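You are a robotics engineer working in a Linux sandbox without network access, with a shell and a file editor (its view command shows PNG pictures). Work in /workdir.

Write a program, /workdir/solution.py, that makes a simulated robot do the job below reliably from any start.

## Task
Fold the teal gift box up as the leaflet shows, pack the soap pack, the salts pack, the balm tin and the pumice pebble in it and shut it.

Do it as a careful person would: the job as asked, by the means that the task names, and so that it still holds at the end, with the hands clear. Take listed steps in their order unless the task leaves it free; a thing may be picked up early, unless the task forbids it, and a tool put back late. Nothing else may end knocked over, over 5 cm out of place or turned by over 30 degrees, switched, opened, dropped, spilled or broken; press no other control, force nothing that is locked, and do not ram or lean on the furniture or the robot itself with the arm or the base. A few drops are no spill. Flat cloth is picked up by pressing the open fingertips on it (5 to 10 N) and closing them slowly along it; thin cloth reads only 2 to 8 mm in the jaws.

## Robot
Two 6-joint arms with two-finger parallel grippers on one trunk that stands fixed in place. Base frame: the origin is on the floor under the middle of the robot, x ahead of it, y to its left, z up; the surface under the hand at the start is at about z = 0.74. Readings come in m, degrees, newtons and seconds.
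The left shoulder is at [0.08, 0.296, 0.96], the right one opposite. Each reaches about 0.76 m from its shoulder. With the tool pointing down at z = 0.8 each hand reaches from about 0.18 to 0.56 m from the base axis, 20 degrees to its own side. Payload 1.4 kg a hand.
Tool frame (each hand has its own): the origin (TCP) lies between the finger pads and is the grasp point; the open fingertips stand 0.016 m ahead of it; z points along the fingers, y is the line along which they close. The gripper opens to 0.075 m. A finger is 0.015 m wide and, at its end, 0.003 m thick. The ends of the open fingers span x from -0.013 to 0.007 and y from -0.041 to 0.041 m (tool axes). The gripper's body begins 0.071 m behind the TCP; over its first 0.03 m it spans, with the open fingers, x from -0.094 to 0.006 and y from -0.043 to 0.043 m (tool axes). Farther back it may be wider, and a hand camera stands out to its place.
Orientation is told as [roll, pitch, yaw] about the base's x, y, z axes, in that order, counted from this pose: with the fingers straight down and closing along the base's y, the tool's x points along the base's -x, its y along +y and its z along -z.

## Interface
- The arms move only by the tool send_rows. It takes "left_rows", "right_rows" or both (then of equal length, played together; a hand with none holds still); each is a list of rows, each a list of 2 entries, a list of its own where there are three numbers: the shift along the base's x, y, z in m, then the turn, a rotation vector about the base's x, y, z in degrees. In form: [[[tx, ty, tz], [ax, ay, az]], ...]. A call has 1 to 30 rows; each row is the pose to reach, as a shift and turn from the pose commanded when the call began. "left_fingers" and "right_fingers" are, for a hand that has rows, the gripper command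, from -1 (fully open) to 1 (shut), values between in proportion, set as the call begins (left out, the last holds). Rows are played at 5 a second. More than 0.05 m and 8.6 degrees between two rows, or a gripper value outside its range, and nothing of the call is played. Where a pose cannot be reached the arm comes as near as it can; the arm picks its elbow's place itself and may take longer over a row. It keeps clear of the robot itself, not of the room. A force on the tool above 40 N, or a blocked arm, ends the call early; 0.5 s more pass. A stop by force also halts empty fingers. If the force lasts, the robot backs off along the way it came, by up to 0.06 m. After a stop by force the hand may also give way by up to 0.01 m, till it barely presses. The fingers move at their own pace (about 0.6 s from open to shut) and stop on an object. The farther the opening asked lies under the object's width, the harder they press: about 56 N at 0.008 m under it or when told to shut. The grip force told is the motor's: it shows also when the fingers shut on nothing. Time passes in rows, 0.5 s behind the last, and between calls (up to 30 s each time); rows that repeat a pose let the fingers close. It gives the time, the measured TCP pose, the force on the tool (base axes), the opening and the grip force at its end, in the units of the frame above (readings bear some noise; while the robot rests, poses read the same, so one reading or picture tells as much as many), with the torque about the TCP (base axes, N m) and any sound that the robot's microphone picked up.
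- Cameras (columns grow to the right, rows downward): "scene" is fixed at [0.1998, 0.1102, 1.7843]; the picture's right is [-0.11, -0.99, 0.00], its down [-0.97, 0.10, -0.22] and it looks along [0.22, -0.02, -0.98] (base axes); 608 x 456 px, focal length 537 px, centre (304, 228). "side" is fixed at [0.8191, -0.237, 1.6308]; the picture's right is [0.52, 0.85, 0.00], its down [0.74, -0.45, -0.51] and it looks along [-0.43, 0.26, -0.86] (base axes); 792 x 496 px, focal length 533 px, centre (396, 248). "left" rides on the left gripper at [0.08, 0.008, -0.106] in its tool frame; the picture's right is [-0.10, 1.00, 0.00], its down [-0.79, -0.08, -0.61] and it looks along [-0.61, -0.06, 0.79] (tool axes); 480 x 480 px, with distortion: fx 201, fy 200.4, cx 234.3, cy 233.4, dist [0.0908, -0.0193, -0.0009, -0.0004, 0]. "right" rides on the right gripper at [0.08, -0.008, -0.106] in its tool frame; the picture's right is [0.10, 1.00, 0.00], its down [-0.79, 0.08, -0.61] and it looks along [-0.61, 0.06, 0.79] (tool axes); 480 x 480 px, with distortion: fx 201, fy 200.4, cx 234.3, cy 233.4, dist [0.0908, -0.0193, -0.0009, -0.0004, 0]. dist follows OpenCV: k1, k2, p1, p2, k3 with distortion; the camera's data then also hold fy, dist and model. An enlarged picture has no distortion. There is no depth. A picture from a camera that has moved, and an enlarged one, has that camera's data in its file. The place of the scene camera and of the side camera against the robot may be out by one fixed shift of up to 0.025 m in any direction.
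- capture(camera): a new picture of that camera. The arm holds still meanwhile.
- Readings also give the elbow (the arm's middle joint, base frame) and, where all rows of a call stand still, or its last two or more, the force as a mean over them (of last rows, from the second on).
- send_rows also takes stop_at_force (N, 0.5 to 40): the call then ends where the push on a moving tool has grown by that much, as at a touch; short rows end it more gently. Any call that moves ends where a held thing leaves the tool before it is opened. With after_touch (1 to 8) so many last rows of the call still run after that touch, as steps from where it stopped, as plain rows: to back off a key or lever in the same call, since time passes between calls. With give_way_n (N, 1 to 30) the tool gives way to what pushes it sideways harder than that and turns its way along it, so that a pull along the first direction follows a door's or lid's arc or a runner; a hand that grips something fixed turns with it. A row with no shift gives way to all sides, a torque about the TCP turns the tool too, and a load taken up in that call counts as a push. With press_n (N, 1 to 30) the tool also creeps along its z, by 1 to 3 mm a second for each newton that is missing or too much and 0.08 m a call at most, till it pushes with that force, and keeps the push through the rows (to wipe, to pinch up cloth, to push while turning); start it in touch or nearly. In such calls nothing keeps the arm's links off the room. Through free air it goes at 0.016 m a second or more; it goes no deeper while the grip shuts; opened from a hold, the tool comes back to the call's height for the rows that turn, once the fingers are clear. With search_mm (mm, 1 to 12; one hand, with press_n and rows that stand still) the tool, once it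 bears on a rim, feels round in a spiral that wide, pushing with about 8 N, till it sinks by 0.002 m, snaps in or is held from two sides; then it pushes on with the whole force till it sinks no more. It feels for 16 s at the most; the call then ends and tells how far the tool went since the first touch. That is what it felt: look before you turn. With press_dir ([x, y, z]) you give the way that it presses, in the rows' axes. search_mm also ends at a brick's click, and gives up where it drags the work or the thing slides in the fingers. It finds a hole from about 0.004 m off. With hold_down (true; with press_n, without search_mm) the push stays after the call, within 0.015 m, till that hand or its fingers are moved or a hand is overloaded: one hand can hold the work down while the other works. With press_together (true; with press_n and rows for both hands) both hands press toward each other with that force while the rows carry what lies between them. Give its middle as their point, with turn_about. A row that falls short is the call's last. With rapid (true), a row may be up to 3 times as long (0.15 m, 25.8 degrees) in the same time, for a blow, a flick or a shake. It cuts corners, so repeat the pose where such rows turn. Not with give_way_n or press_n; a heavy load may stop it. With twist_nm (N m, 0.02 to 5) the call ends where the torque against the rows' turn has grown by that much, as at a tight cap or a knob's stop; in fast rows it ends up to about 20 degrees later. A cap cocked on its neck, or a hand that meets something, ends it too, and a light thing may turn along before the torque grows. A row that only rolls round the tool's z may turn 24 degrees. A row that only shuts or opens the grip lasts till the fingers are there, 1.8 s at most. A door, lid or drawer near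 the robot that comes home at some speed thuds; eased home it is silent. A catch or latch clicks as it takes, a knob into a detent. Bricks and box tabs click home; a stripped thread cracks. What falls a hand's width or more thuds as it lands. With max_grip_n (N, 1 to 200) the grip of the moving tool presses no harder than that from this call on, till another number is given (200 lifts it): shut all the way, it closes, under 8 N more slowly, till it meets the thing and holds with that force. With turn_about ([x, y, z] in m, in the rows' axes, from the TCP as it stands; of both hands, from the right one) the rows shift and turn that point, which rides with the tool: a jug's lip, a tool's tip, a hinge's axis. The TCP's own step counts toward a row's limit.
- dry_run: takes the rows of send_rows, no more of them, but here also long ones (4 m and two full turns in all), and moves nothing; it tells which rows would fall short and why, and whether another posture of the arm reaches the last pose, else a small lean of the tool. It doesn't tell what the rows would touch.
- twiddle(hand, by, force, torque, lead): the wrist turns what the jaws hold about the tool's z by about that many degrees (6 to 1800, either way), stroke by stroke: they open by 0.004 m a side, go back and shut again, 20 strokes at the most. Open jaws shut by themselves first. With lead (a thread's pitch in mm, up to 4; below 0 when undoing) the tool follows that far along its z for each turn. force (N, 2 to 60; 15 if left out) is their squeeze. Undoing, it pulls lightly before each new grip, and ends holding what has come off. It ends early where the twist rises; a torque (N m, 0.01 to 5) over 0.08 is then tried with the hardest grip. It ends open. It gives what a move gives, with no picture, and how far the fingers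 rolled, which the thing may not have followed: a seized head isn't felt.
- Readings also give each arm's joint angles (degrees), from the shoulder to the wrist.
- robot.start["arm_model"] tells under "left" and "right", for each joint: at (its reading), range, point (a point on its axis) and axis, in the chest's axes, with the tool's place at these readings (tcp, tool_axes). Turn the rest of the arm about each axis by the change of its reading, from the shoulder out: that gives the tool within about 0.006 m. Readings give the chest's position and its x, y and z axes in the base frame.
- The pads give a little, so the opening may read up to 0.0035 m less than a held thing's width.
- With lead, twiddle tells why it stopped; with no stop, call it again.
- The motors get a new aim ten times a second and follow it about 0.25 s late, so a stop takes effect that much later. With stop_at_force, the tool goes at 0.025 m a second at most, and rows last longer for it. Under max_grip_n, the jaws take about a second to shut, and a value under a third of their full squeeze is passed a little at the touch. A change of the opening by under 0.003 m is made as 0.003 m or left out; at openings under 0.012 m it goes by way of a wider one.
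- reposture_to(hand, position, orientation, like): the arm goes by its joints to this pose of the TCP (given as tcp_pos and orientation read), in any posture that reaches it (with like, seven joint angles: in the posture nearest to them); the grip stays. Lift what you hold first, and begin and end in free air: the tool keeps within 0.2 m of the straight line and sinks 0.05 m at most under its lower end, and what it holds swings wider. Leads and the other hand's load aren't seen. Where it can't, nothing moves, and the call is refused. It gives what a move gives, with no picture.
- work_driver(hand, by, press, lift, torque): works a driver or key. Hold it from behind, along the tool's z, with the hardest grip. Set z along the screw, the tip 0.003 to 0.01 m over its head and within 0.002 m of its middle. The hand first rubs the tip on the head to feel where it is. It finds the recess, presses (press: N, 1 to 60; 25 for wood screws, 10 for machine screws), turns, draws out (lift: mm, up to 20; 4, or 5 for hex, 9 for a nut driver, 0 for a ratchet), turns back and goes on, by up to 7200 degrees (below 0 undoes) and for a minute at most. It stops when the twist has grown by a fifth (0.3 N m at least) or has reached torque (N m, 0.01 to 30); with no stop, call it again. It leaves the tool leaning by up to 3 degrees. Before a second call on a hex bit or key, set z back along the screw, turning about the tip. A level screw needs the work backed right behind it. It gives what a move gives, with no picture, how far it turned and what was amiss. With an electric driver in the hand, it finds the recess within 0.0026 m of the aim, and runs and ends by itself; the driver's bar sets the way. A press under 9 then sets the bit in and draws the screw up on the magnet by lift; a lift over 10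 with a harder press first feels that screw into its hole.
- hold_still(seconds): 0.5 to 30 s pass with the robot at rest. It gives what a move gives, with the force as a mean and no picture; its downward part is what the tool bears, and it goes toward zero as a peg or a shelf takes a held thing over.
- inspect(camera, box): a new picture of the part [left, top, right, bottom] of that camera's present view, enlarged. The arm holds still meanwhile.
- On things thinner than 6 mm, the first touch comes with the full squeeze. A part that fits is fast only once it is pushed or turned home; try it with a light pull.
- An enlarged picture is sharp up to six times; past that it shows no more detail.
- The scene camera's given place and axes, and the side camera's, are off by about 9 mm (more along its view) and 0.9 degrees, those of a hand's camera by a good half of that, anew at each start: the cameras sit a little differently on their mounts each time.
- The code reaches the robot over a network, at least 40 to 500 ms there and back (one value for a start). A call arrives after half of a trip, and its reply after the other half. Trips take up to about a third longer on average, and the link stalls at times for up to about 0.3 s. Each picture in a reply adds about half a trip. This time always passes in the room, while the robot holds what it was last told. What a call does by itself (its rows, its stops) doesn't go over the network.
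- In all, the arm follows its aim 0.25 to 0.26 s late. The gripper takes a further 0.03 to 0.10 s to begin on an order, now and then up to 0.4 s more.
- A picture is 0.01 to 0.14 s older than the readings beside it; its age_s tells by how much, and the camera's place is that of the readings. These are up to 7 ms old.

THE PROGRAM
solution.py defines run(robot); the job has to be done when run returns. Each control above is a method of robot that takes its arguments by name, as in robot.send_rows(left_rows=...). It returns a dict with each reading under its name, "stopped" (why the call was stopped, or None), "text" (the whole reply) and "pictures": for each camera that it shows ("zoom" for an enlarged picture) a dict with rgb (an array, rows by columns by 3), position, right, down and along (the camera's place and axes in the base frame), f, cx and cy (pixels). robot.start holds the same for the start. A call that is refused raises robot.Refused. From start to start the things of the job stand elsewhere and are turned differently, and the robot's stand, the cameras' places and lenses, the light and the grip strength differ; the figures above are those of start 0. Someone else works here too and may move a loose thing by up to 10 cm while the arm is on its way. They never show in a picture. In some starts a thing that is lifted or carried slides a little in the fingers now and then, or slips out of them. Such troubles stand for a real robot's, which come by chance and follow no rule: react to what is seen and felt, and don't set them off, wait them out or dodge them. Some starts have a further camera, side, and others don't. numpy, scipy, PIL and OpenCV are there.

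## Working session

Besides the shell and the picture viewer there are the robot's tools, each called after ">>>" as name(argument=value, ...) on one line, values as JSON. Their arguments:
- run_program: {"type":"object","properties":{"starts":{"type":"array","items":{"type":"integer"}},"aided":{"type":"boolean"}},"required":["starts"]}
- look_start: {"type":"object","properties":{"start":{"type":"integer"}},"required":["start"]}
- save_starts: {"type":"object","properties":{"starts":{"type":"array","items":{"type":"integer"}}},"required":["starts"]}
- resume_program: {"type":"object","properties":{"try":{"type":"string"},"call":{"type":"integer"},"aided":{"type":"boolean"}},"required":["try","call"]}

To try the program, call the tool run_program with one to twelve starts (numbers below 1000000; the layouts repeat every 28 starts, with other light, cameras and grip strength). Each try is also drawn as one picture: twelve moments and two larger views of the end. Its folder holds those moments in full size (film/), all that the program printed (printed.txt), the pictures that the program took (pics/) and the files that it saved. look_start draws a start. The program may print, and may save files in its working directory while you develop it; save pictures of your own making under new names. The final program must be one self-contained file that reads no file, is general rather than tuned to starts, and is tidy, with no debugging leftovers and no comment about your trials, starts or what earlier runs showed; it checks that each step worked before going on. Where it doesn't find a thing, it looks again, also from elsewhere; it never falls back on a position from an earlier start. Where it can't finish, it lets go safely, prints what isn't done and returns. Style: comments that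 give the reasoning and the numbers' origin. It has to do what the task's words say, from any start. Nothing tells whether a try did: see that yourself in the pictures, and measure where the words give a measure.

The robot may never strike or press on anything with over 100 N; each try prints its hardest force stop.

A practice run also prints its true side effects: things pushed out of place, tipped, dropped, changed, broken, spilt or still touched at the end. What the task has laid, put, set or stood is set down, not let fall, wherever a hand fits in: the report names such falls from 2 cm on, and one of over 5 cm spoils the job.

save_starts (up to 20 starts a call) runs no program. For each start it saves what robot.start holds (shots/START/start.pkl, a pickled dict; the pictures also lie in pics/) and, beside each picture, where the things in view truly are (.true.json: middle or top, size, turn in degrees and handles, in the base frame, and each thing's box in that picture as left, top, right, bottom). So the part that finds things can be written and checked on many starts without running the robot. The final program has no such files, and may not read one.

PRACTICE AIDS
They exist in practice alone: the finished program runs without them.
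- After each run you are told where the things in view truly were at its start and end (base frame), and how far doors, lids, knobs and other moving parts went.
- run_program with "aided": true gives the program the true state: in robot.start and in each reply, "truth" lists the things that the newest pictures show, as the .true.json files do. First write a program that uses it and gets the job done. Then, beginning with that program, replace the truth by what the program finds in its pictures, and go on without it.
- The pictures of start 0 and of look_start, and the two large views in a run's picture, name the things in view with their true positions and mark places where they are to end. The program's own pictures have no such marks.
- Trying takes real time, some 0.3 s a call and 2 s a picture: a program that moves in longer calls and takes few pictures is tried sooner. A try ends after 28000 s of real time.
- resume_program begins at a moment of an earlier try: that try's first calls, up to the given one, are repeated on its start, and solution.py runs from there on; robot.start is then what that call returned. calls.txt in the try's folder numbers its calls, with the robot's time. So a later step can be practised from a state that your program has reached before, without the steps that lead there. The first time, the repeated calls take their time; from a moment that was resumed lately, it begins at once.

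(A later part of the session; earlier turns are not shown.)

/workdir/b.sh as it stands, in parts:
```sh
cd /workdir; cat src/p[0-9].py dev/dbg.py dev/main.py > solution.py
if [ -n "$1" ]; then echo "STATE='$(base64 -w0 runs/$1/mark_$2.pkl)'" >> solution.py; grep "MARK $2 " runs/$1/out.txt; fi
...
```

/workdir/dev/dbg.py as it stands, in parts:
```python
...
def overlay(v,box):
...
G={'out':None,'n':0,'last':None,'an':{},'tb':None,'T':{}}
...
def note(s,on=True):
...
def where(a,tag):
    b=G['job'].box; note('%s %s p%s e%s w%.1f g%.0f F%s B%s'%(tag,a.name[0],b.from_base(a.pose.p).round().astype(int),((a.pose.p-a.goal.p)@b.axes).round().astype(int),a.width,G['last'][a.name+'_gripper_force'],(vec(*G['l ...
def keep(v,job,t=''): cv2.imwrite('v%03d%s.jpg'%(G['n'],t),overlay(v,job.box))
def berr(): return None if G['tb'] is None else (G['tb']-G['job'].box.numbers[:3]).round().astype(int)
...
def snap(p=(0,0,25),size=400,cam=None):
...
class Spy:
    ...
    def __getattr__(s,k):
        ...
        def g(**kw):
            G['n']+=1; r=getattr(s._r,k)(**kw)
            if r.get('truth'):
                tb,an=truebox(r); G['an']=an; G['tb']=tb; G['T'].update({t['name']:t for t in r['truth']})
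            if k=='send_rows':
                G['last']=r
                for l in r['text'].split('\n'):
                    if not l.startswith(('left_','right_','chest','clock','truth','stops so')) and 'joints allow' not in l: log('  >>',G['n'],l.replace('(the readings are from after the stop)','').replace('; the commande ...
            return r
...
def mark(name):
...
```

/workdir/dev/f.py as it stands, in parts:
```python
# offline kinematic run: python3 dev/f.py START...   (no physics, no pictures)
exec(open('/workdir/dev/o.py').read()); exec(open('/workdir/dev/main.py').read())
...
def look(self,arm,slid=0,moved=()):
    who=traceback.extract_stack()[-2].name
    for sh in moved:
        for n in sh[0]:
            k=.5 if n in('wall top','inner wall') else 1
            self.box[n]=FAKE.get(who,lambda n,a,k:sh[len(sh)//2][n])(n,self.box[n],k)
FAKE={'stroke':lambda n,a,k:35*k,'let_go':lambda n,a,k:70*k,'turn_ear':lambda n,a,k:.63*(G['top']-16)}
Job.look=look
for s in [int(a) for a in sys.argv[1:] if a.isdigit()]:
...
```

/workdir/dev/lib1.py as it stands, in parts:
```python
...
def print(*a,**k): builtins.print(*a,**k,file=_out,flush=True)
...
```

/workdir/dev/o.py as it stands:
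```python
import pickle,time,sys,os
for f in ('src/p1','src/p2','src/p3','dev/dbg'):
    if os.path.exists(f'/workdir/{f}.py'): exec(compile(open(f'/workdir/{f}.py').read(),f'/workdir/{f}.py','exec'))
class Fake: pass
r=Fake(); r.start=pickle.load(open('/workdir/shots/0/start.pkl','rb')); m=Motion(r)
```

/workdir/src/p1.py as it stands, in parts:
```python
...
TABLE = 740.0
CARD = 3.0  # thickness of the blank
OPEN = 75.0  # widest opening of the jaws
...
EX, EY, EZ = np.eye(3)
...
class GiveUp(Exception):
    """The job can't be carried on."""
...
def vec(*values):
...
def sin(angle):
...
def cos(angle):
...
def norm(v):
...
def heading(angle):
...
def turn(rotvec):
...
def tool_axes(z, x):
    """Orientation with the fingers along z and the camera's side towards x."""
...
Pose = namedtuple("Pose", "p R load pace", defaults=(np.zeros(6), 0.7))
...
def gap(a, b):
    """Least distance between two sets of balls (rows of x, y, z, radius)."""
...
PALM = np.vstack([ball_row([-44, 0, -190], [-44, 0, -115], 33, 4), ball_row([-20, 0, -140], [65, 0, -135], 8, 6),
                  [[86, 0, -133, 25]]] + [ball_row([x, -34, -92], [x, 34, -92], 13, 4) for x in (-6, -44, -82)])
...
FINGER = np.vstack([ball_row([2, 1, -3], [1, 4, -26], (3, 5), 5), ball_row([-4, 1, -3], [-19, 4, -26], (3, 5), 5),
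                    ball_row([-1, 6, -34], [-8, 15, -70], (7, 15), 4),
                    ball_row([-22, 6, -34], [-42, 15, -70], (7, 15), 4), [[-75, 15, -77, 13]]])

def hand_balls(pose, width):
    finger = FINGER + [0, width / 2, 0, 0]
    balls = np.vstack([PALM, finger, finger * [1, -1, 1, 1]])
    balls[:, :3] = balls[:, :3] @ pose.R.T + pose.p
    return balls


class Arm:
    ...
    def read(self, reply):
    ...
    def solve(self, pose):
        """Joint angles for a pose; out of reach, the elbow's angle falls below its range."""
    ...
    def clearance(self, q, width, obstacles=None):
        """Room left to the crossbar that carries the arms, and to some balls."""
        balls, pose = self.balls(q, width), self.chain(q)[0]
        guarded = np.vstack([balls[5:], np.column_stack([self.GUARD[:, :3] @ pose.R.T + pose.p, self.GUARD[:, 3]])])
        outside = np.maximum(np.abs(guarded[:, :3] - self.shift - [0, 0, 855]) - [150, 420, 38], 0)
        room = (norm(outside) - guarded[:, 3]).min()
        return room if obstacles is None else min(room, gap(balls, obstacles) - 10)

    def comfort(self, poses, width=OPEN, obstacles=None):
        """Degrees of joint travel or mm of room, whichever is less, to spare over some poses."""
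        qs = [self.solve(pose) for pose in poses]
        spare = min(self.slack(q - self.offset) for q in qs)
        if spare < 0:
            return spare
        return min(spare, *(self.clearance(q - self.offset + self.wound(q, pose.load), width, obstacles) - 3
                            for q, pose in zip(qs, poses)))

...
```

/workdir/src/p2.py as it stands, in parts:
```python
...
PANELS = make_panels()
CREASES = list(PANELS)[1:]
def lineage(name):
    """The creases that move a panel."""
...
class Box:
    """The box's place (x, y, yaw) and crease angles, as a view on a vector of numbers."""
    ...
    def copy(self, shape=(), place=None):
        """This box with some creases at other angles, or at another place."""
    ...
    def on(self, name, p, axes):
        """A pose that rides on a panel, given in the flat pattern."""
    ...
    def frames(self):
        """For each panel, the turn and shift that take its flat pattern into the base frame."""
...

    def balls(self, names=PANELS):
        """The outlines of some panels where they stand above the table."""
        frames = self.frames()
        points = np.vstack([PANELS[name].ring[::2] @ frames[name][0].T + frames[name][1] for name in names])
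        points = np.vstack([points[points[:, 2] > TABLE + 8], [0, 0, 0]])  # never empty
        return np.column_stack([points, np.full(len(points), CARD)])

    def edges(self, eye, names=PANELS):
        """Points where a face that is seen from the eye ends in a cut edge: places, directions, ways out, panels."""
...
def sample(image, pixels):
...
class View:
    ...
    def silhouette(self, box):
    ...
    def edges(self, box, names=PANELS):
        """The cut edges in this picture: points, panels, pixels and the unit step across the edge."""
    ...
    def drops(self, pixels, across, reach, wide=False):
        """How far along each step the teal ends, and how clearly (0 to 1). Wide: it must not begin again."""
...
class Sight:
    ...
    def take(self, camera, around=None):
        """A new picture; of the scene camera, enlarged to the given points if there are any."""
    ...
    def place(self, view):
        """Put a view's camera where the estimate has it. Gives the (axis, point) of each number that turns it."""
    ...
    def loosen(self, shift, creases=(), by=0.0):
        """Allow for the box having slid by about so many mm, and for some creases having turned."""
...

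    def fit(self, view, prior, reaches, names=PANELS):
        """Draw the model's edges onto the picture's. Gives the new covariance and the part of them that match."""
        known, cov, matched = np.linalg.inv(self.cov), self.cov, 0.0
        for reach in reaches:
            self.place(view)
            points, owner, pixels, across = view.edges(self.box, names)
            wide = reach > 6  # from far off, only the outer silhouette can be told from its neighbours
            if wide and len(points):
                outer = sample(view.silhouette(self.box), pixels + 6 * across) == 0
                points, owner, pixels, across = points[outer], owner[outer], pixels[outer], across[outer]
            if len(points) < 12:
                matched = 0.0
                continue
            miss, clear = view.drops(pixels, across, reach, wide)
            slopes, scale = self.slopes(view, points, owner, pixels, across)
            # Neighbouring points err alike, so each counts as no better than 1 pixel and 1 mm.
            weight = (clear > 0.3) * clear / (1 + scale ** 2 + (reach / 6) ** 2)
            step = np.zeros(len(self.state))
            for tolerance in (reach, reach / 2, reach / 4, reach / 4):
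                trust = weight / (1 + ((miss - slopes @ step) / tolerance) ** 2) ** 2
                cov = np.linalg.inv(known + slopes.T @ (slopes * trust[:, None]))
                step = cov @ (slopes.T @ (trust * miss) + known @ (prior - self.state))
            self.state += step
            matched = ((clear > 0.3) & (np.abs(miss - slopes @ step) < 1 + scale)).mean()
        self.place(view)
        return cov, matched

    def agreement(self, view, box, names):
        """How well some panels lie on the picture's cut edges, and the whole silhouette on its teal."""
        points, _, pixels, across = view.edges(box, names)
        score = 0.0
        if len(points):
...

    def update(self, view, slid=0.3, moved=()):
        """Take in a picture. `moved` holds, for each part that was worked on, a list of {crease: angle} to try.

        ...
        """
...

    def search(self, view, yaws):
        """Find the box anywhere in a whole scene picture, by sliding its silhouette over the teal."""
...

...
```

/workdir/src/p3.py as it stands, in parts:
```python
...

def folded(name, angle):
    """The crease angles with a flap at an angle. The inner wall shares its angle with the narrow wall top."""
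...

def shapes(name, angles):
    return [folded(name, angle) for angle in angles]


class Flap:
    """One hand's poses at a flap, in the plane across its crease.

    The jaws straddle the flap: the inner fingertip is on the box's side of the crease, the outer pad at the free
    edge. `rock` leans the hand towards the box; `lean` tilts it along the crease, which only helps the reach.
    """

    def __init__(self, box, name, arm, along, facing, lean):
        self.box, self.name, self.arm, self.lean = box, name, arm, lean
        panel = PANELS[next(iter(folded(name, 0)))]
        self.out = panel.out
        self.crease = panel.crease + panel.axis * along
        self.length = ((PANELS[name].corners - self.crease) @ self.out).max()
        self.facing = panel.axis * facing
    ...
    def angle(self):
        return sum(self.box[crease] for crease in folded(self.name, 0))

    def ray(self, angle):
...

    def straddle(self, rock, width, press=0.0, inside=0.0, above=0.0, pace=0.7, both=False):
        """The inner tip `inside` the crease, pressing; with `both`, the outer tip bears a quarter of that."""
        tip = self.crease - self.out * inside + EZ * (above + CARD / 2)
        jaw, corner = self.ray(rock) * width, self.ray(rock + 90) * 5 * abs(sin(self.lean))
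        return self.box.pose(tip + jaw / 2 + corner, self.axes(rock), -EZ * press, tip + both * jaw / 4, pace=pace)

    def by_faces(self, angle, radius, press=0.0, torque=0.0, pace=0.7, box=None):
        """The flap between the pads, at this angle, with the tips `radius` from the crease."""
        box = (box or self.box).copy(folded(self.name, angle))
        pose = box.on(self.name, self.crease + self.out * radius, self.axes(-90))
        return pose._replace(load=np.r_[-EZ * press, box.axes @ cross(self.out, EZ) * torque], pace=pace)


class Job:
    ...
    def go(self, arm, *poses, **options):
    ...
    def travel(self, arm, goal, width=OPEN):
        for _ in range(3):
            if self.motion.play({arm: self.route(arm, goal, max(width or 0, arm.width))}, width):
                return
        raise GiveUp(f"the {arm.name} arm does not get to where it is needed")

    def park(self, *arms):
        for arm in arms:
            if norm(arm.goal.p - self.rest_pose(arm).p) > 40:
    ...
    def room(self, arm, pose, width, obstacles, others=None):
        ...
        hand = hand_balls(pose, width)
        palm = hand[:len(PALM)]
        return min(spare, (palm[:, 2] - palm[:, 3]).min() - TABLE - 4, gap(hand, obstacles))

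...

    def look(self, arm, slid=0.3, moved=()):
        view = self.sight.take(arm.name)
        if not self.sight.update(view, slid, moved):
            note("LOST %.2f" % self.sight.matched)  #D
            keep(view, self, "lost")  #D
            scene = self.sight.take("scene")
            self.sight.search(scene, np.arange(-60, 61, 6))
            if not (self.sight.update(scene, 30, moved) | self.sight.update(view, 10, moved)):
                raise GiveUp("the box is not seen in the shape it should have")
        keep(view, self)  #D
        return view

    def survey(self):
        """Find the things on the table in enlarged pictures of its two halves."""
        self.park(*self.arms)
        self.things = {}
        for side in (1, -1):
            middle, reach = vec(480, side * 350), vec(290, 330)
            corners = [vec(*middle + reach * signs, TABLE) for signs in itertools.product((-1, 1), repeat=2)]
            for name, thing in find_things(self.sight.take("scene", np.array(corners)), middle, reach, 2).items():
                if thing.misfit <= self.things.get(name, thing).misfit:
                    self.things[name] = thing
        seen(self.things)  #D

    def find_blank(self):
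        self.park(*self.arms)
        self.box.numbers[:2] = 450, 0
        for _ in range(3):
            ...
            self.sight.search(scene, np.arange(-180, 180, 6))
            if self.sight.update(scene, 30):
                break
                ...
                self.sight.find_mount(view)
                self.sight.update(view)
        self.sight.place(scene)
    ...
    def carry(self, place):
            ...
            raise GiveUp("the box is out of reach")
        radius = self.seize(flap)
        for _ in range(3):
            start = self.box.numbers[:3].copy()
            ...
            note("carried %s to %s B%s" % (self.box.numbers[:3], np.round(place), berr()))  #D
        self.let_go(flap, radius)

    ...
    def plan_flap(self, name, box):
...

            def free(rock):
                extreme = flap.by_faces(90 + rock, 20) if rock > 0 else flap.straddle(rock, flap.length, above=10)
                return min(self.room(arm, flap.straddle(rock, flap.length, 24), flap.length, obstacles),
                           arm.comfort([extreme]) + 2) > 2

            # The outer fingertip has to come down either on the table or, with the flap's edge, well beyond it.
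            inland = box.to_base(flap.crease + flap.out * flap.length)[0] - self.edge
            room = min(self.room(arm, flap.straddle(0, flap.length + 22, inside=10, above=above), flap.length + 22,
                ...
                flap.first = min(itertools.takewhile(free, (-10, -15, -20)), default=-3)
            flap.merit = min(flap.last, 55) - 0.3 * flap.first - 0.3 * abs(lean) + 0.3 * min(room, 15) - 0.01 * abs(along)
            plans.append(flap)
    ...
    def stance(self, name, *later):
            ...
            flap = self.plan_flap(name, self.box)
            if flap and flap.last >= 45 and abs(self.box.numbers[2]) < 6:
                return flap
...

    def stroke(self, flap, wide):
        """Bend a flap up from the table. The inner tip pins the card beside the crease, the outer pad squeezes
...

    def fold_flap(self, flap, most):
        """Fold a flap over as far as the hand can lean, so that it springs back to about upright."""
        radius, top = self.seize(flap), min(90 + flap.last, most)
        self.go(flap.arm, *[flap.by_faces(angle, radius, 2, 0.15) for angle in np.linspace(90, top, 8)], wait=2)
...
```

View /workdir/pics/m.png

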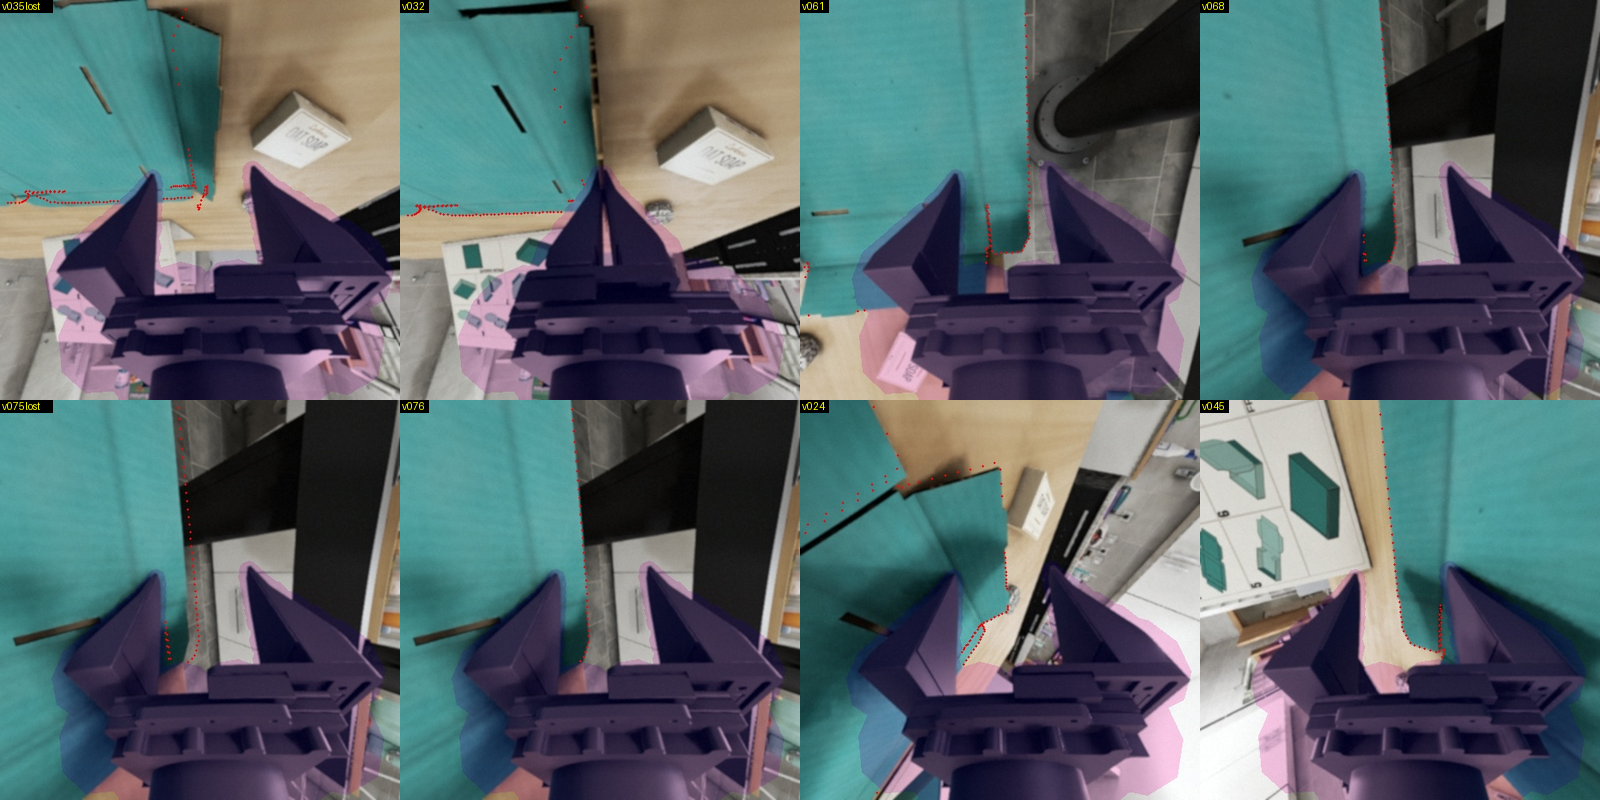

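```bash
cd /workdir && python3 - <<'E'
s=open('src/p1.py').read()
s=s.replace("width, obstacles) - 3\n","width, obstacles) - 10\n").replace("gap(balls, obstacles) - 10)","gap(balls, obstacles) - 5)")
s=s.replace('''

def hand_balls(''','''
HAND_ABOVE_TIPS = np.vstack([PALM, FINGER, FINGER])[:, 2] < -50


def hand_balls(''')
open('src/p1.py','w').write(s)

s=open('src/p2.py').read()
a=s.index("    def fit("); b=s.index("    def agreement(")
s=s[:a]+'''    def measure(self, view, reach, names):
        """For the model's edge points in a picture: miss in pixels, clearness, slopes and pixels per mm."""
        self.place(view)
        points, owner, pixels, across = view.edges(self.box, names)
        wide = reach > 6  # from far off, only the outer silhouette can be told from its neighbours
        if wide and len(points):
            outer = sample(view.silhouette(self.box), pixels + 6 * across) == 0
            points, owner, pixels, across = points[outer], owner[outer], pixels[outer], across[outer]
        if len(points) < 8:
            return np.zeros(0), np.zeros(0), np.zeros((0, len(self.state))), np.zeros(0)
        return *view.drops(pixels, across, reach, wide), *self.slopes(view, points, owner, pixels, across)

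    def fit(self, views, prior, reaches, names=PANELS):
        """Draw the model's edges onto the pictures'. Gives the new covariance and the part of them that match."""
        known = np.linalg.inv(self.cov)
        for reach in reaches:
            miss, clear, slopes, scale = map(np.concatenate, zip(*[self.measure(view, reach, names) for view in views]))
            # Neighbouring points err alike, so each counts as no better than 1 pixel and 1 mm.
            weight = (clear > 0.3) * clear / (1 + scale ** 2 + (reach / 6) ** 2)
            step = np.zeros(len(self.state))
            for tolerance in (reach, reach / 2, reach / 4, reach / 4):
                trust = weight / (1 + ((miss - slopes @ step) / tolerance) ** 2) ** 2
                cov = np.linalg.inv(known + slopes.T @ (slopes * trust[:, None]))
                step = cov @ (slopes.T @ (trust * miss) + known @ (prior - self.state))
            self.state += step
        for view in views:
            self.place(view)
        return cov, ((clear > 0.3) & (np.abs(miss - slopes @ step) < 1 + scale)).sum() / (len(miss) + 10)

'''+s[b:]
a=s.index("    def update("); b=s.index("    def search(")
s=s[:a]+'''    def update(self, views, slid=0.3, moved=()):
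        """Take in pictures of one moment. `moved` holds, for each part that was worked on, the shapes to try.

        False, and nothing changed, if the model doesn't fit.
        """
        saved = self.state.copy(), self.cov.copy()
        worked = [name for shapes in moved for name in shapes[0]]
        self.loosen(slid, [name for name in CREASES if abs(self.box[name]) > 4], 2)  # folded creases creep
        self.loosen(0, worked, 8)
        for view in views:
            if view.camera in self.arms:  # an arm's errors change with its posture
                joints, errors = self.arms[view.camera].joints, np.arange(9) + self.PARTS[view.camera].start
                change = 0.2 + min(np.abs(joints - self.postures[view.camera]).max() / 40, 1)
                self.cov[errors, errors] += change * vec(*[0.25] * 6, 1.5, 1.5, 1.5) ** 2
                self.postures[view.camera] = joints
        prior = self.state.copy()
        still = [name for name in PANELS if not set(lineage(name)) & set(worked)]
        self.fit(views, prior, (40, 28, 18, 10, 5), still)
        for shapes in moved:
            names = [name for name in PANELS if set(lineage(name)) & set(shapes[0])]

            def score(shape):
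                for name, angle in shape.items():
                    self.box[name] = Box(prior)[name] = angle
                return sum(self.agreement(view, self.box, names) for view in views)

            score(max(shapes, key=score))
        self.cov, matched = self.fit(views, prior, (5, 4, 3))
        self.matched = matched  #D
        if matched < 0.45:
            self.state[:], self.cov = saved
            for view in views:
                self.place(view)
        return matched >= 0.45

'''+s[b:]
s=s.replace('''        points = np.vstack([PANELS[name].ring[::2] @ frames[name][0].T + frames[name][1] for name in names])
        points = np.vstack([points[points[:, 2] > TABLE + 8], [0, 0, 0]])  # never empty
''','''        return np.vstack([PANELS[name].ring[::2] @ frames[name][0].T + frames[name][1] for name in names])

    def balls(self, names=PANELS):
        """The outlines of some panels where they stand above the table."""
        points = self.outlines(names)
        points = np.vstack([points[points[:, 2] > TABLE + 8], [0, 0, 0]])  # never empty
''').replace('''    def balls(self, names=PANELS):
        """The outlines of some panels where they stand above the table."""
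        frames''','''    def outlines(self, names=PANELS):
        frames''')
open('src/p2.py','w').write(s)

s=open('src/p3.py').read()
a=s.index("def folded("); b=s.index("class Flap")
s=s[:a]+'''def shapes(name, angles):
    return [{name: angle} for angle in angles]


def raised(pose, by, pace=0.7):
    return Pose(pose.p + EZ * by, pose.R, pace=pace)


def pressing(pose, newtons):
    return pose._replace(load=vec(0, 0, -newtons, 0, 0, 0))


'''+s[b:]
s=s.replace("PANELS[next(iter(folded(name, 0)))]","PANELS[name]").replace("((PANELS[name].corners - self.crease) @ self.out).max()","panel.length").replace("sum(self.box[crease] for crease in folded(self.name, 0))","self.box[self.name]").replace("folded(self.name, angle)","{self.name: angle}").replace("folded(name, 0)","[name]")
a=s.index("    def straddle("); b=s.index("    def by_faces")
s=s[:a]+'''    def straddle(self, rock, width, press=0.0, inside=0.0, above=0.0, pace=0.7, both=False):
        """The inner tip `inside` the crease, pressing; with `both`, the outer tip is kept lightly on the table.

        A third as much push towards the box lets the table's friction take over part of the jaws' squeeze from
        the inner tip, which would otherwise slide onto the flap.
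        """
        tip = self.crease - self.out * inside + EZ * (above + CARD / 2)
        jaw, corner = self.ray(rock) * width, self.ray(rock + 90) * 5 * abs(sin(self.lean))
        return self.box.pose(tip + jaw / 2 + corner, self.axes(rock), -(EZ + self.out / 3) * press,
                             tip + both * jaw / 5, pace=pace)

'''+s[b:]
s=s.replace('''        palm = hand[:len(PALM)]
        return min(spare, (palm[:, 2] - palm[:, 3]).min() - TABLE - 4, gap(hand, obstacles))''','''        return min(spare, (hand[:, 2] - hand[:, 3])[HAND_ABOVE_TIPS].min() - TABLE - 5, gap(hand, obstacles) - 2)''')
a=s.index("    def look("); b=s.index("    def survey")
s=s[:a]+'''    def look(self, arm, slid=0.3, moved=()):
        """Look at the box with a hand's camera and the scene camera. If it isn't as expected, look again with
        the arms out of the way, and give False: the hands are then no longer where they were."""
        views = [self.sight.take("scene", self.box.outlines())] + ([self.sight.take(arm.name)] if arm else [])
        good = self.sight.update(views, slid, moved)
        keep(views, self)  #D
        if not good:
            note("LOST %.2f" % self.sight.matched)  #D
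            self.park(*self.arms)
            self.sight.search(self.sight.take("scene"), np.arange(-60, 61, 6))
            others = [shapes(name, range(0, 125, 5)) for name in CREASES if self.box[name] > 10]
            views = [self.sight.take("scene", self.box.outlines())]
            if not self.sight.update(views, 30, [*moved, *others]):
                keep(views, self)  #D
                raise GiveUp("the box is not seen in the shape it should have")
        return good

    def approach(self, arm, aim, width=OPEN):
        """Bring a hand to the pose that `aim` works out from the box's place, and measure that place from there."""
        for _ in range(3):
            before = self.box.origin
            self.travel(arm, aim(), width)
            if self.look(arm, 2) and norm(self.box.origin - before) < 12:
                return
        raise GiveUp("the box is not seen from the hand")

'''+s[b:]
s=s.replace("self.sight.update(scene, 30)","self.sight.update([scene], 30)").replace("self.sight.update(view)","self.sight.update([view])")
s=s.replace('''        for _ in range(3):
            start = self.box.numbers[:3].copy()
            if (np.abs(start - place) < (4, 10, 1.5)).all():
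                break
            self.go(flap.arm, *[flap.by_faces(90, radius, pace=0.35, box=self.box.copy(place=step))
                                for step in np.linspace(start, place, 5)[1:]], wait=1)
''','''        aim = self.box.numbers[:3].copy()
        for _ in range(3):
            miss = place - self.box.numbers[:3]
            if (np.abs(miss) < (5, 12, 2)).all():
                break
            self.go(flap.arm, *[flap.by_faces(90, radius, pace=0.35, box=self.box.copy(place=aim + miss * part))
                                for part in (0.25, 0.5, 0.75, 1)], wait=1)
            aim += miss  # the soft arm trails under the box's friction
''')
a=s.index("            def free(rock)"); b=s.index("            # The outer fingertip has")
s=s[:a]+'''            def free(rock):
                width = flap.length + 22 * (rock < 0)
                extreme = flap.by_faces(90 + rock, 20) if rock > 0 else flap.straddle(rock, width, 0, 12, 10)
                return min(self.room(arm, flap.straddle(rock, width, 18, 12 * (rock < 0)), width, obstacles),
                           arm.comfort([extreme]) + 2) > 2

'''+s[b:]
s=s.replace("flap.last >= 45 and","flap.last >= 40 and").replace("min(flap.last, 55) - 0.3 * flap.first - 0.3 * abs(lean) + 0.3 * min(room, 15) - 0.01 * abs(along)","min(flap.last, 40) + 0.3 * (flap.last - flap.first - abs(lean) + min(room, 15)) - 0.01 * abs(along)")
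a=s.index("    def stroke("); b=s.index("    def fold_flap")
s=s[:a]+'''    def stroke(self, flap, wide, press):
        """Bend a flap up from the table. The inner tip pins the card beside the crease, the outer pad squeezes
        the flap's edge against it, and the hand rocks about the inner tip, taking the edge along by friction."""
        arm, first, both = flap.arm, flap.first, flap.first > -5
        last = min(flap.last, 55, 80 + first - flap.angle)
        span = flap.length * cos(flap.angle - first)
        if self.go(arm, flap.straddle(first, wide, 0, 12, 10), flap.straddle(first, wide, 0, 12, pace=0.15),
                   pressing(flap.straddle(first, wide, 0, 12), 5), flap.straddle(first, wide, press, 12, both=both),
                   width=wide):
            tip(flap, "down")  #D
            self.go(arm, flap.straddle(first, span + 12, press, 12, both=both), width=span - 14, squeeze=0.6 * press, wait=4)
            tip(flap, "pinch")  #D
            # Once the flap has risen a little, the inner tip slides into the crease and is caught there.
            self.go(arm, *[flap.straddle(rock, span + inside, press, inside) for rock in np.linspace(first, last, 10)
                           for inside in [np.interp(rock - first, (15, 30), (12, 0))]])
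            tip(flap, "rock")  #D
            if arm.load.any():  # unload before opening, or the hand would drop onto the table
                self.go(arm, flap.straddle(last, span, 3))
            self.go(arm, raised(arm.goal, 0), width=wide, wait=1)
        self.go(arm, raised(arm.goal, 14), width=wide)

    def seize(self, flap):
        """Get a flap upright between the pads. Gives how far the fingertips are from its crease."""
        arm, wide = flap.arm, flap.length + 22
        note("flap %s %s c%s f%s lean %d %d..%d" % (flap.name, arm.name, flap.crease[:2], flap.facing[:2], flap.lean, flap.first, flap.last))  #D
        there = False
        for attempt in range(9):
            if not there:
                self.approach(arm, lambda: flap.straddle(0, wide, 0, 12, max(35, flap.length * sin(flap.angle) + 12)), wide)
            if flap.angle < 24:  # any flatter, and the closing jaws would only jam it
                self.stroke(flap, wide, 10 if flap.angle > 14 else 18 + 2 * (attempt % 3))  # a bent crease is soft
                there = self.look(arm, 5, [shapes(flap.name, range(0, 66, 3))])
                continue
            inside, height = (OPEN - flap.length * cos(flap.angle)) / 2, flap.length * sin(flap.angle)
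            self.go(arm, flap.straddle(0, OPEN, inside=inside, above=20),
                    flap.straddle(0, OPEN, inside=inside, above=3, pace=0.3), width=OPEN)
            self.go(arm, flap.by_faces(90, max(flap.length - height + 5, 16), pace=0.25), width=0, wait=2)
            tip(flap, "grasp")  #D
            if 1 < arm.width < 6:
                return arm.pose.p[2] - flap.by_faces(90, 0).p[2]
            there = self.let_go(flap)
        raise GiveUp(f"the {flap.name} does not come up from the table")

    def let_go(self, flap):
        self.go(flap.arm, raised(flap.arm.pose, 0), width=OPEN, wait=1)
        self.go(flap.arm, flap.by_faces(90, flap.length + 25))
        there = self.look(flap.arm, 8, [shapes(flap.name, range(0, 125, 3))])
        note("free B%s" % berr())  #D
        return there

'''+s[b:]
s=s.replace('''        radius, top = self.seize(flap), min''','''        self.park(self.motion.other(flap.arm))
        radius, top = self.seize(flap), min''').replace('''        radius = self.seize(flap)
        aim''','''        self.park(self.motion.other(flap.arm))
        radius = self.seize(flap)
        aim''').replace("self.let_go(flap, radius)","self.let_go(flap)")
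s+='''    # --------------------------------------------------------------------------------------------- ears

    def hold(self, arm, work, spots, rocks=(0,)):
        """Press the box on the table at one of some spots, clear of the poses in which the other hand will work.

        Upright, both open fingertips press, so that the box can't turn either.
        """
        other = self.motion.other(arm)
        others = np.vstack([other.balls(other.solve(pose), 40) for pose in work])
        others, obstacles = others[others[:, 3] > 10], self.obstacles(self.box)

        def pose(spot, yaw, lean, rock):
            axes = turn(EX * rock) @ turn(heading(yaw + 90) * lean) @ tool_axes(-EZ, heading(yaw))
            return self.box.pose(vec(*spot, CARD + 1), axes)

        def merit(stance):
            room = self.room(arm, pressing(pose(*stance), 14), 0 if stance[3] else OPEN, obstacles, others)
            return min(room, arm.comfort([raised(pose(*stance), 50)]), 20) - 0.05 * abs(stance[2])

        stance = max(itertools.product(spots, range(0, 360, 30), (0, -12, 15, 28), rocks), key=merit)
        note("hold %s %s %.0f" % (arm.name, stance, merit(stance)))  #D
        self.park(other)
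        self.approach(arm, lambda: raised(pose(*stance), 50), 0 if stance[3] else OPEN)
        self.go(arm, raised(pose(*stance), 10), raised(pose(*stance), 0, 0.15), pressing(pose(*stance), 14))

    def release(self, arm):
        if arm.load.any():
            self.go(arm, raised(arm.goal, 0), raised(arm.goal, 10, 0.2))

    def ear_pose(self, name, angle, facing, lean):
        """An ear between the pads, from above, with its side so far short of upright that it clears the floor."""
        panel = PANELS[name]
        up = PANELS[panel.parent].out
        box = self.box.copy({panel.parent: 80, name: angle})
        return box.on(name, panel.crease + up * 5 + panel.out * 35, turn(EZ * lean) @ tool_axes(-up, panel.out * facing))

    def plan_ear(self, name, most):
        """The arm and grip with which the wrist can roll an ear farthest: (angle, merit, arm, facing, lean)."""
        plans = []
        for arm, facing, lean in itertools.product(self.arms, (1, -1), (0, 12, -12, 24, -24)):
            def free(angle, above=0):
                return arm.comfort([raised(self.ear_pose(name, angle, facing, lean), above)], 30) > 1

            if free(self.box[name], 30):
                top = max(itertools.takewhile(free, np.linspace(self.box[name], most, 16)), default=0)
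                nearer = (arm is self.left) == ("front" in name)
                plans.append((top, top - abs(lean) + 60 * nearer, arm, facing, lean))
        return max(plans, key=lambda plan: plan[1], default=None)

    def turn_ear(self, name, least, most):
        """Fold an ear in, and so far over that it springs back to no less than the least angle."""
        for _ in range(5):
            if self.box[name] >= least:
                return
            plan = self.plan_ear(name, most)
            if plan is None or plan[0] < self.box[name] + 45:
                raise GiveUp(f"no arm can turn the {name}")
            top, _, arm, facing, lean = plan
            note("ear %s %s f%d lean %d top %.0f" % (name, arm.name, facing, lean, top))  #D
            G["top"] = top  #D

            def poses(first, last):
                return [self.ear_pose(name, angle, facing, lean) for angle in np.linspace(first, last, 2 + int(abs(last - first) / 11))]

            self.hold(self.motion.other(arm), poses(self.box[name], top)[::2], [(0, 112), (0, 95), (0, 60), (0, -220), (0, -270)])
            self.approach(arm, lambda: raised(self.ear_pose(name, self.box[name], facing, lean), 35), 36)
            start = self.ear_pose(name, self.box[name], facing, lean)
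            self.go(arm, raised(start, 25), raised(start, 0, 0.25))
            self.go(arm, start, width=0, wait=2)
            where(arm, "grip")  #D
            self.go(arm, *poses(self.box[name], top), wait=2)
            where(arm, "over")  #D
            self.go(arm, *poses(top, 0.6 * top - 5))
            self.go(arm, raised(arm.pose, 0), width=30, wait=1)
            self.go(arm, raised(arm.goal, 40))
            self.release(self.motion.other(arm))
            self.look(arm, 5, [shapes(name, range(0, 125, 4)), shapes(PANELS[name].parent, range(55, 92, 3))])
            note("ear B%s" % berr())  #D
        raise GiveUp(f"the {name} does not stay folded in")

    # -------------------------------------------------------------------------------------------- front

    def roll_front(self):
        arm = self.left
        flap = Flap(self.box, "inner wall", arm, 0, -1, 0)
        flap.last = 55

        def lifted(angle, radius):
            return flap.by_faces(90 - 0.55 * angle, radius, box=self.box.copy({"front wall": angle}), pace=0.4)

        def finger(y, z, width, pace=0.3):
            return self.box.pose(vec(0, y + width / 2, z), flap.axes(0), pace=pace)

        self.hold(self.right, [lifted(88, 20), finger(60, 40, 40)], [(x, y) for x in (-20, 0) for y in (0, 15)], (35, 45))
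        radius = self.seize(flap)
        self.go(arm, *[lifted(angle, radius)._replace(load=vec(0, 0, 4 * (angle < 20), 0, 0, 0)) for angle in np.linspace(0, 88, 9)], wait=2)
        where(arm, "front up"); snap((0, 70, 30), 300)  #D
        self.go(arm, *[lifted(angle, radius) for angle in (70, 55)], flap.by_faces(45, radius, box=self.box.copy({"front wall": 45})))
        self.go(arm, raised(arm.pose, 0), width=42, wait=1)
        self.go(arm, finger(110, 105, 42, 0.7), finger(155, 105, 42, 0.7))
        self.look(arm, 3, [[{"front wall": a, "inner wall": b} for a in range(0, 70, 6) for b in range(24, 80, 8)]])
        where(arm, "rest"); snap((0, 70, 30), 300)  #D
        self.go(arm, finger(155, 70, 42, 0.7), finger(128, 72, 42), finger(92, 77, 42), finger(64, 66, 42), finger(62, 48, 42))
        where(arm, "swept"); snap((0, 70, 30), 300)  #D
        self.go(arm, finger(64, 36, 30), width=30, wait=1)
        where(arm, "r1")  #D
        self.go(arm, finger(75, 26, 18), width=18, wait=1)
        where(arm, "r2"); snap((0, 70, 30), 300)  #D
        self.go(arm, finger(83, 22, 10), width=0, wait=2)
        where(arm, "r3")  #D
        self.go(arm, pressing(finger(83, 20, 10), 15), wait=2)
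        where(arm, "r4"); snap((0, 70, 30), 300)  #D
        self.go(arm, raised(arm.pose, 0))
        self.go(arm, raised(arm.goal, 0), width=40, wait=1)
        self.go(arm, raised(arm.goal, 70))
        where(arm, "r5"); snap((0, 70, 30), 300)  #D
        self.release(self.right)

'''
open('src/p3.py','w').write(s)
s=open('dev/dbg.py').read()
s=s.replace("def keep(v,job,t=''): cv2.imwrite('v%03d%s.jpg'%(G['n'],t),overlay(v,job.box))","def keep(vs,job): cv2.imwrite('v%03d.jpg'%G['n'],np.hstack([cv2.resize(o:=overlay(v,job.box),(o.shape[1]*480//o.shape[0],480),interpolation=cv2.INTER_AREA) for v in vs]))")
s=s.replace(".replace('approached as far as the arm can','')[:170]",".replace('approached as far as the arm can','').replace('the force on the tool passed its limit at','').replace('stopped in ','').replace(' hand)',')').replace('the held thing left the tool','lost').replace('the arm would meet','').replace('the arm was ','')[:110]")
open('dev/dbg.py','w').write(s)
s=open('dev/f.py').read()
s=s.replace("k=.5 if n in('wall top','inner wall') else 1","k=.6 if n=='inner wall' else 1").replace("(n,self.box[n],k)\n","(n,self.box[n],k)\n    return True\n").replace("35*k","30").replace(":.63*(G['top']-16)",":.63*(G['top']-16) if 'ear' in n else 69")
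open('dev/f.py','w').write(s)
E
cat > dev/main.py <<'E'
def main(j):
    j.find_blank(); j.survey(); mark('a')
    j.fold_flap(j.stance('far side','near side'),133); mark('b')
    j.fold_flap(j.stance('near side'),133); mark('c')
    for e in('far','near'): j.turn_ear(e+' front ear',68,148)
    mark('d')
    for e in('far','near'): j.turn_ear(e+' back ear',80,157)
    mark('e')
    j.roll_front(); mark('f')
E
time python3 dev/f.py $(seq 0 27) 2>&1 | cut -c1-150 | tail -70
```

```text
0 GIVEUP no arm can turn the far back ear 202 [400. 130.   0.]
1 GIVEUP no arm can turn the far back ear 213 [400. 130.   0.]
2 GIVEUP the far back ear does not stay folded in 165.0 [400.  16.   0.]
   !! ['turn_ear:406'] slack -2 clear 200
3 GIVEUP the far back ear does not stay folded in 220.0 [400.  67.   0.]
   !! ['roll_front:427'] slack 15 clear -6
   !! ['roll_front:429'] slack 19 clear -5
4 ok 256.0 [376. 130.   0.] T286
5 GIVEUP the far back ear does not stay folded in 257 [377.  95.   0.]
   !! ['fold_flap:327'] slack -2 clear 60
   !! ['fold_flap:329'] slack -2 clear 71
6 GIVEUP no arm can turn the far back ear 270 [400. 130.   0.]
7 GIVEUP no arm can turn the far front ear 255 [440. 109.   0.]
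   !! ['turn_ear:406'] slack -6 clear 200
8 GIVEUP no arm can turn the far back ear 285.0 [405.  70.   0.]
   !! ['fold_flap:327'] slack -1 clear 79
   !! ['fold_flap:329'] slack -1 clear 91
   !! ['turn_ear:406'] slack -8 clear 200
9 GIVEUP no arm can turn the far back ear 294.0 [420. 130.   0.]
10 GIVEUP the far back ear does not stay folded in 264.0 [384.  39.   0.]
   !! ['fold_flap:327'] slack -1 clear 79
   !! ['fold_flap:329'] slack -1 clear 91
   !! ['turn_ear:406'] slack -8 clear 200
11 GIVEUP no arm can turn the far back ear 254.0 [420. 130.   0.]
12 GIVEUP no arm can turn the far back ear 305.0 [425.  16.   0.]
13 GIVEUP no arm can turn the far back ear 205 [400. 130.   0.]
   !! ['fold_flap:327'] slack -1 clear 47
   !! ['fold_flap:329'] slack -1 clear 58
   !! ['turn_ear:402'] slack 3 clear -9
   !! ['turn_ear:404'] slack 3 clear -9
   !! ['turn_ear:402'] slack 2 clear -8
   !! ['turn_ear:404'] slack 38 clear -8
   !! ['roll_front:427'] slack -23 clear -14
   !! ['roll_front:429'] slack -12 clear -13
14 ok 267 [387.  -5.   0.] T264
15 GIVEUP no arm can turn the far front ear 319 [439. 107.   0.]
   !! ['turn_ear:406'] slack -7 clear 200
16 GIVEUP no arm can turn the far back ear 242.0 [420. 140.   0.]
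   !! ['fold_flap:327'] slack -2 clear 60
   !! ['fold_flap:329'] slack -2 clear 71
17 GIVEUP no arm can turn the far back ear 270.0 [400. 130.   0.]
   !! ['fold_flap:327'] slack -1 clear 60
   !! ['fold_flap:329'] slack -1 clear 71
18 GIVEUP no arm can turn the far back ear 267.0 [400. 130.   0.]
19 GIVEUP no arm can turn the far back ear 240.0 [420.  56.   0.]
20 GIVEUP the far back ear does not stay folded in 299.0 [419.   9.   0.]
21 GIVEUP no arm can turn the far back ear 287.0 [407. 104.   0.]
22 GIVEUP the far back ear does not stay folded in 258 [378. 104.   0.]
23 GIVEUP no arm can turn the far front ear 255.0 [440. 130.   0.]
24 GIVEUP no arm can turn the far front ear 309.0 [429. 130.   0.]
25 GIVEUP no arm can turn the far front ear 309 [429.  22.   0.]
26 GIVEUP the far back ear does not stay folded in 266.0 [386.  47.   0.]
   !! ['fold_flap:327'] slack -1 clear 60
   !! ['fold_flap:329'] slack -1 clear 71
27 GIVEUP the far back ear does not stay folded in 151.0 [400.  80.   0.]
real	2m15.207s
user	2m15.140s
sys	0m0.127s
```

```bash
cd /workdir && cat > dev/t2.py <<'E'
exec(open('/workdir/dev/o.py').read())
j=Job(r); j.edge=100
def ep(name,angle,facing,lean,sg):
    panel=PANELS[name]; up=PANELS[panel.parent].out
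    return j.box.copy({panel.parent:sg,name:angle}).on(name,panel.crease+up*5+panel.out*35,turn(EZ*lean)@tool_axes(-up,panel.out*facing))
ob=np.array([[0,0,0,1.]]); A=np.arange(0,161,10)
for x in(380,410,445):
  for y in(0,60,130):
    j.box.numbers[:3]=x,y,0; o=''
    for n in('far front ear','far back ear','near front ear','near back ear'):
        R=[]
        for arm,f,l in itertools.product(j.arms,(1,-1),range(-45,46,15)):
            R.append((arm.name[0]+'%+d'%(l),np.array([j.room(arm,ep(n,a,f,l,89 if 'far' in n else 85),20,ob)>1 for a in A]+[False]),abs(l)))
        a=0; t=''
        for k in range(3):
            i=int(a/10); top,_,nm=max(((np.argmin(ok[i:])+i-1)*10,-l,nm) for nm,ok,l in R); t+=' %s:%d'%(nm,top)
            if top>=160 or .63*(top-16)<=a+3: break
            a=.63*(top-16)
        o+=' |%-28s'%t
    print(x,y,o)
E
python3 dev/t2.py | tr -s ' '
```

```text
380 0 | l+0:160 | r+0:160 | l-15:160 | r+15:160 
380 60 | l+0:160 | r+0:160 | l+0:160 | l+15:160 
380 130 | l+0:160 | r-15:120 l+0:160 | l+0:160 | l+0:160 
410 0 | l+0:160 | r+0:160 | l-15:160 | r+15:160 
410 60 | l+0:160 | r-15:140 l-30:160 | l+0:160 | l+0:160 
410 130 | l+0:160 | r-30:120 l-15:160 | l+0:160 | l+0:160 
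445 0 | l+15:140 l+15:140 | r-15:140 r-15:140 | l-15:160 | r+15:160 
445 60 | l+0:160 | r-30:130 l-30:160 | l+0:160 | l+0:160 
445 130 | l+0:160 | r-45:110 l-30:160 | l+0:160 | l+0:160 
```

```bash
cd /workdir && python3 - <<'E'
s=open('src/p3.py').read()
s=s.replace("{panel.parent: 80, name: angle}",'{panel.parent: 88 if "far" in name else 85, name: angle}')
a=s.index("    def plan_ear("); b=s.index("            note(\"ear %s")
s=s[:a]+'''    def plan_ear(self, name, most):
        """The arm and grip with which the wrist can roll an ear farthest: (angle, arm, facing, lean)."""
        plans, obstacles = [], self.obstacles(self.box, [name]) - [0, 0, 0, 8]  # the fingers may brush the side
        for arm, facing, lean in itertools.product(self.arms, (1, -1), (0, 15, -15, 30, -30, 42, -42)):
            def free(angle, above=0):
                return self.room(arm, raised(self.ear_pose(name, angle, facing, lean), above), CARD, obstacles) > 1

            angles = np.linspace(self.box[name], most, 16) if free(self.box[name], 30) else []
            plans.append((max(itertools.takewhile(free, angles), default=0), arm, facing, lean))
        nearer = self.left if "front" in name else self.right
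        return max(plans, key=lambda plan: 3 * plan[0] + 10 * (plan[1] is nearer) - abs(plan[3]))

    def turn_ear(self, name, most):
        """Fold an ear in and over to the given angle, from which it springs back to a little over half of it."""
        reached = 0
        for _ in range(5):
            top, arm, facing, lean = self.plan_ear(name, most)
            if top < reached + 6:
                break
'''+s[b:]
s=s.replace('''            note("ear B%s" % berr())  #D
        raise GiveUp(f"the {name} does not stay folded in")''','''            note("ear B%s" % berr())  #D
            if self.box[name] > 0.55 * top - 15:
                reached = top
        if self.box[name] < 60:
            raise GiveUp(f"the {name} does not stay folded in")''')
s=s.replace("arm.comfort([extreme]) + 2) > 2","arm.comfort([extreme])) > 2").replace("flap.by_faces(90 + rock, 20) if","flap.by_faces(90 + rock, 28) if")
open('src/p3.py','w').write(s)
E
cat > ff.sh <<'E'
cd /workdir; (python3 dev/f.py $(seq 0 13) > /tmp/f1 2>&1 & python3 dev/f.py $(seq 14 27) > /tmp/f2 2>&1; wait); cat /tmp/f1 /tmp/f2 | tr -s ' ' | cut -c1-130 | awk '/ ok /{printf "%s; ",$1" ok "$3" "$4" "$5; next}{print}' | tail -50
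E
chmod +x ff.sh; OPENBLAS_NUM_THREADS=1 ./ff.sh
```

```text
Traceback (most recent call last):
 File "/workdir/dev/f.py", line 35, in <module>
 try: main(j); print(s,'ok',j.edge,j.box.numbers[:3],'T%.0f'%G['t'])
 ~~~~^^^
 File "<string>", line 5, in main
TypeError: Job.turn_ear() takes 3 positional arguments but 4 were given
Traceback (most recent call last):
 File "/workdir/dev/f.py", line 35, in <module>
 try: main(j); print(s,'ok',j.edge,j.box.numbers[:3],'T%.0f'%G['t'])
 ~~~~^^^
 File "<string>", line 5, in main
TypeError: Job.turn_ear() takes 3 positional arguments but 4 were given
```

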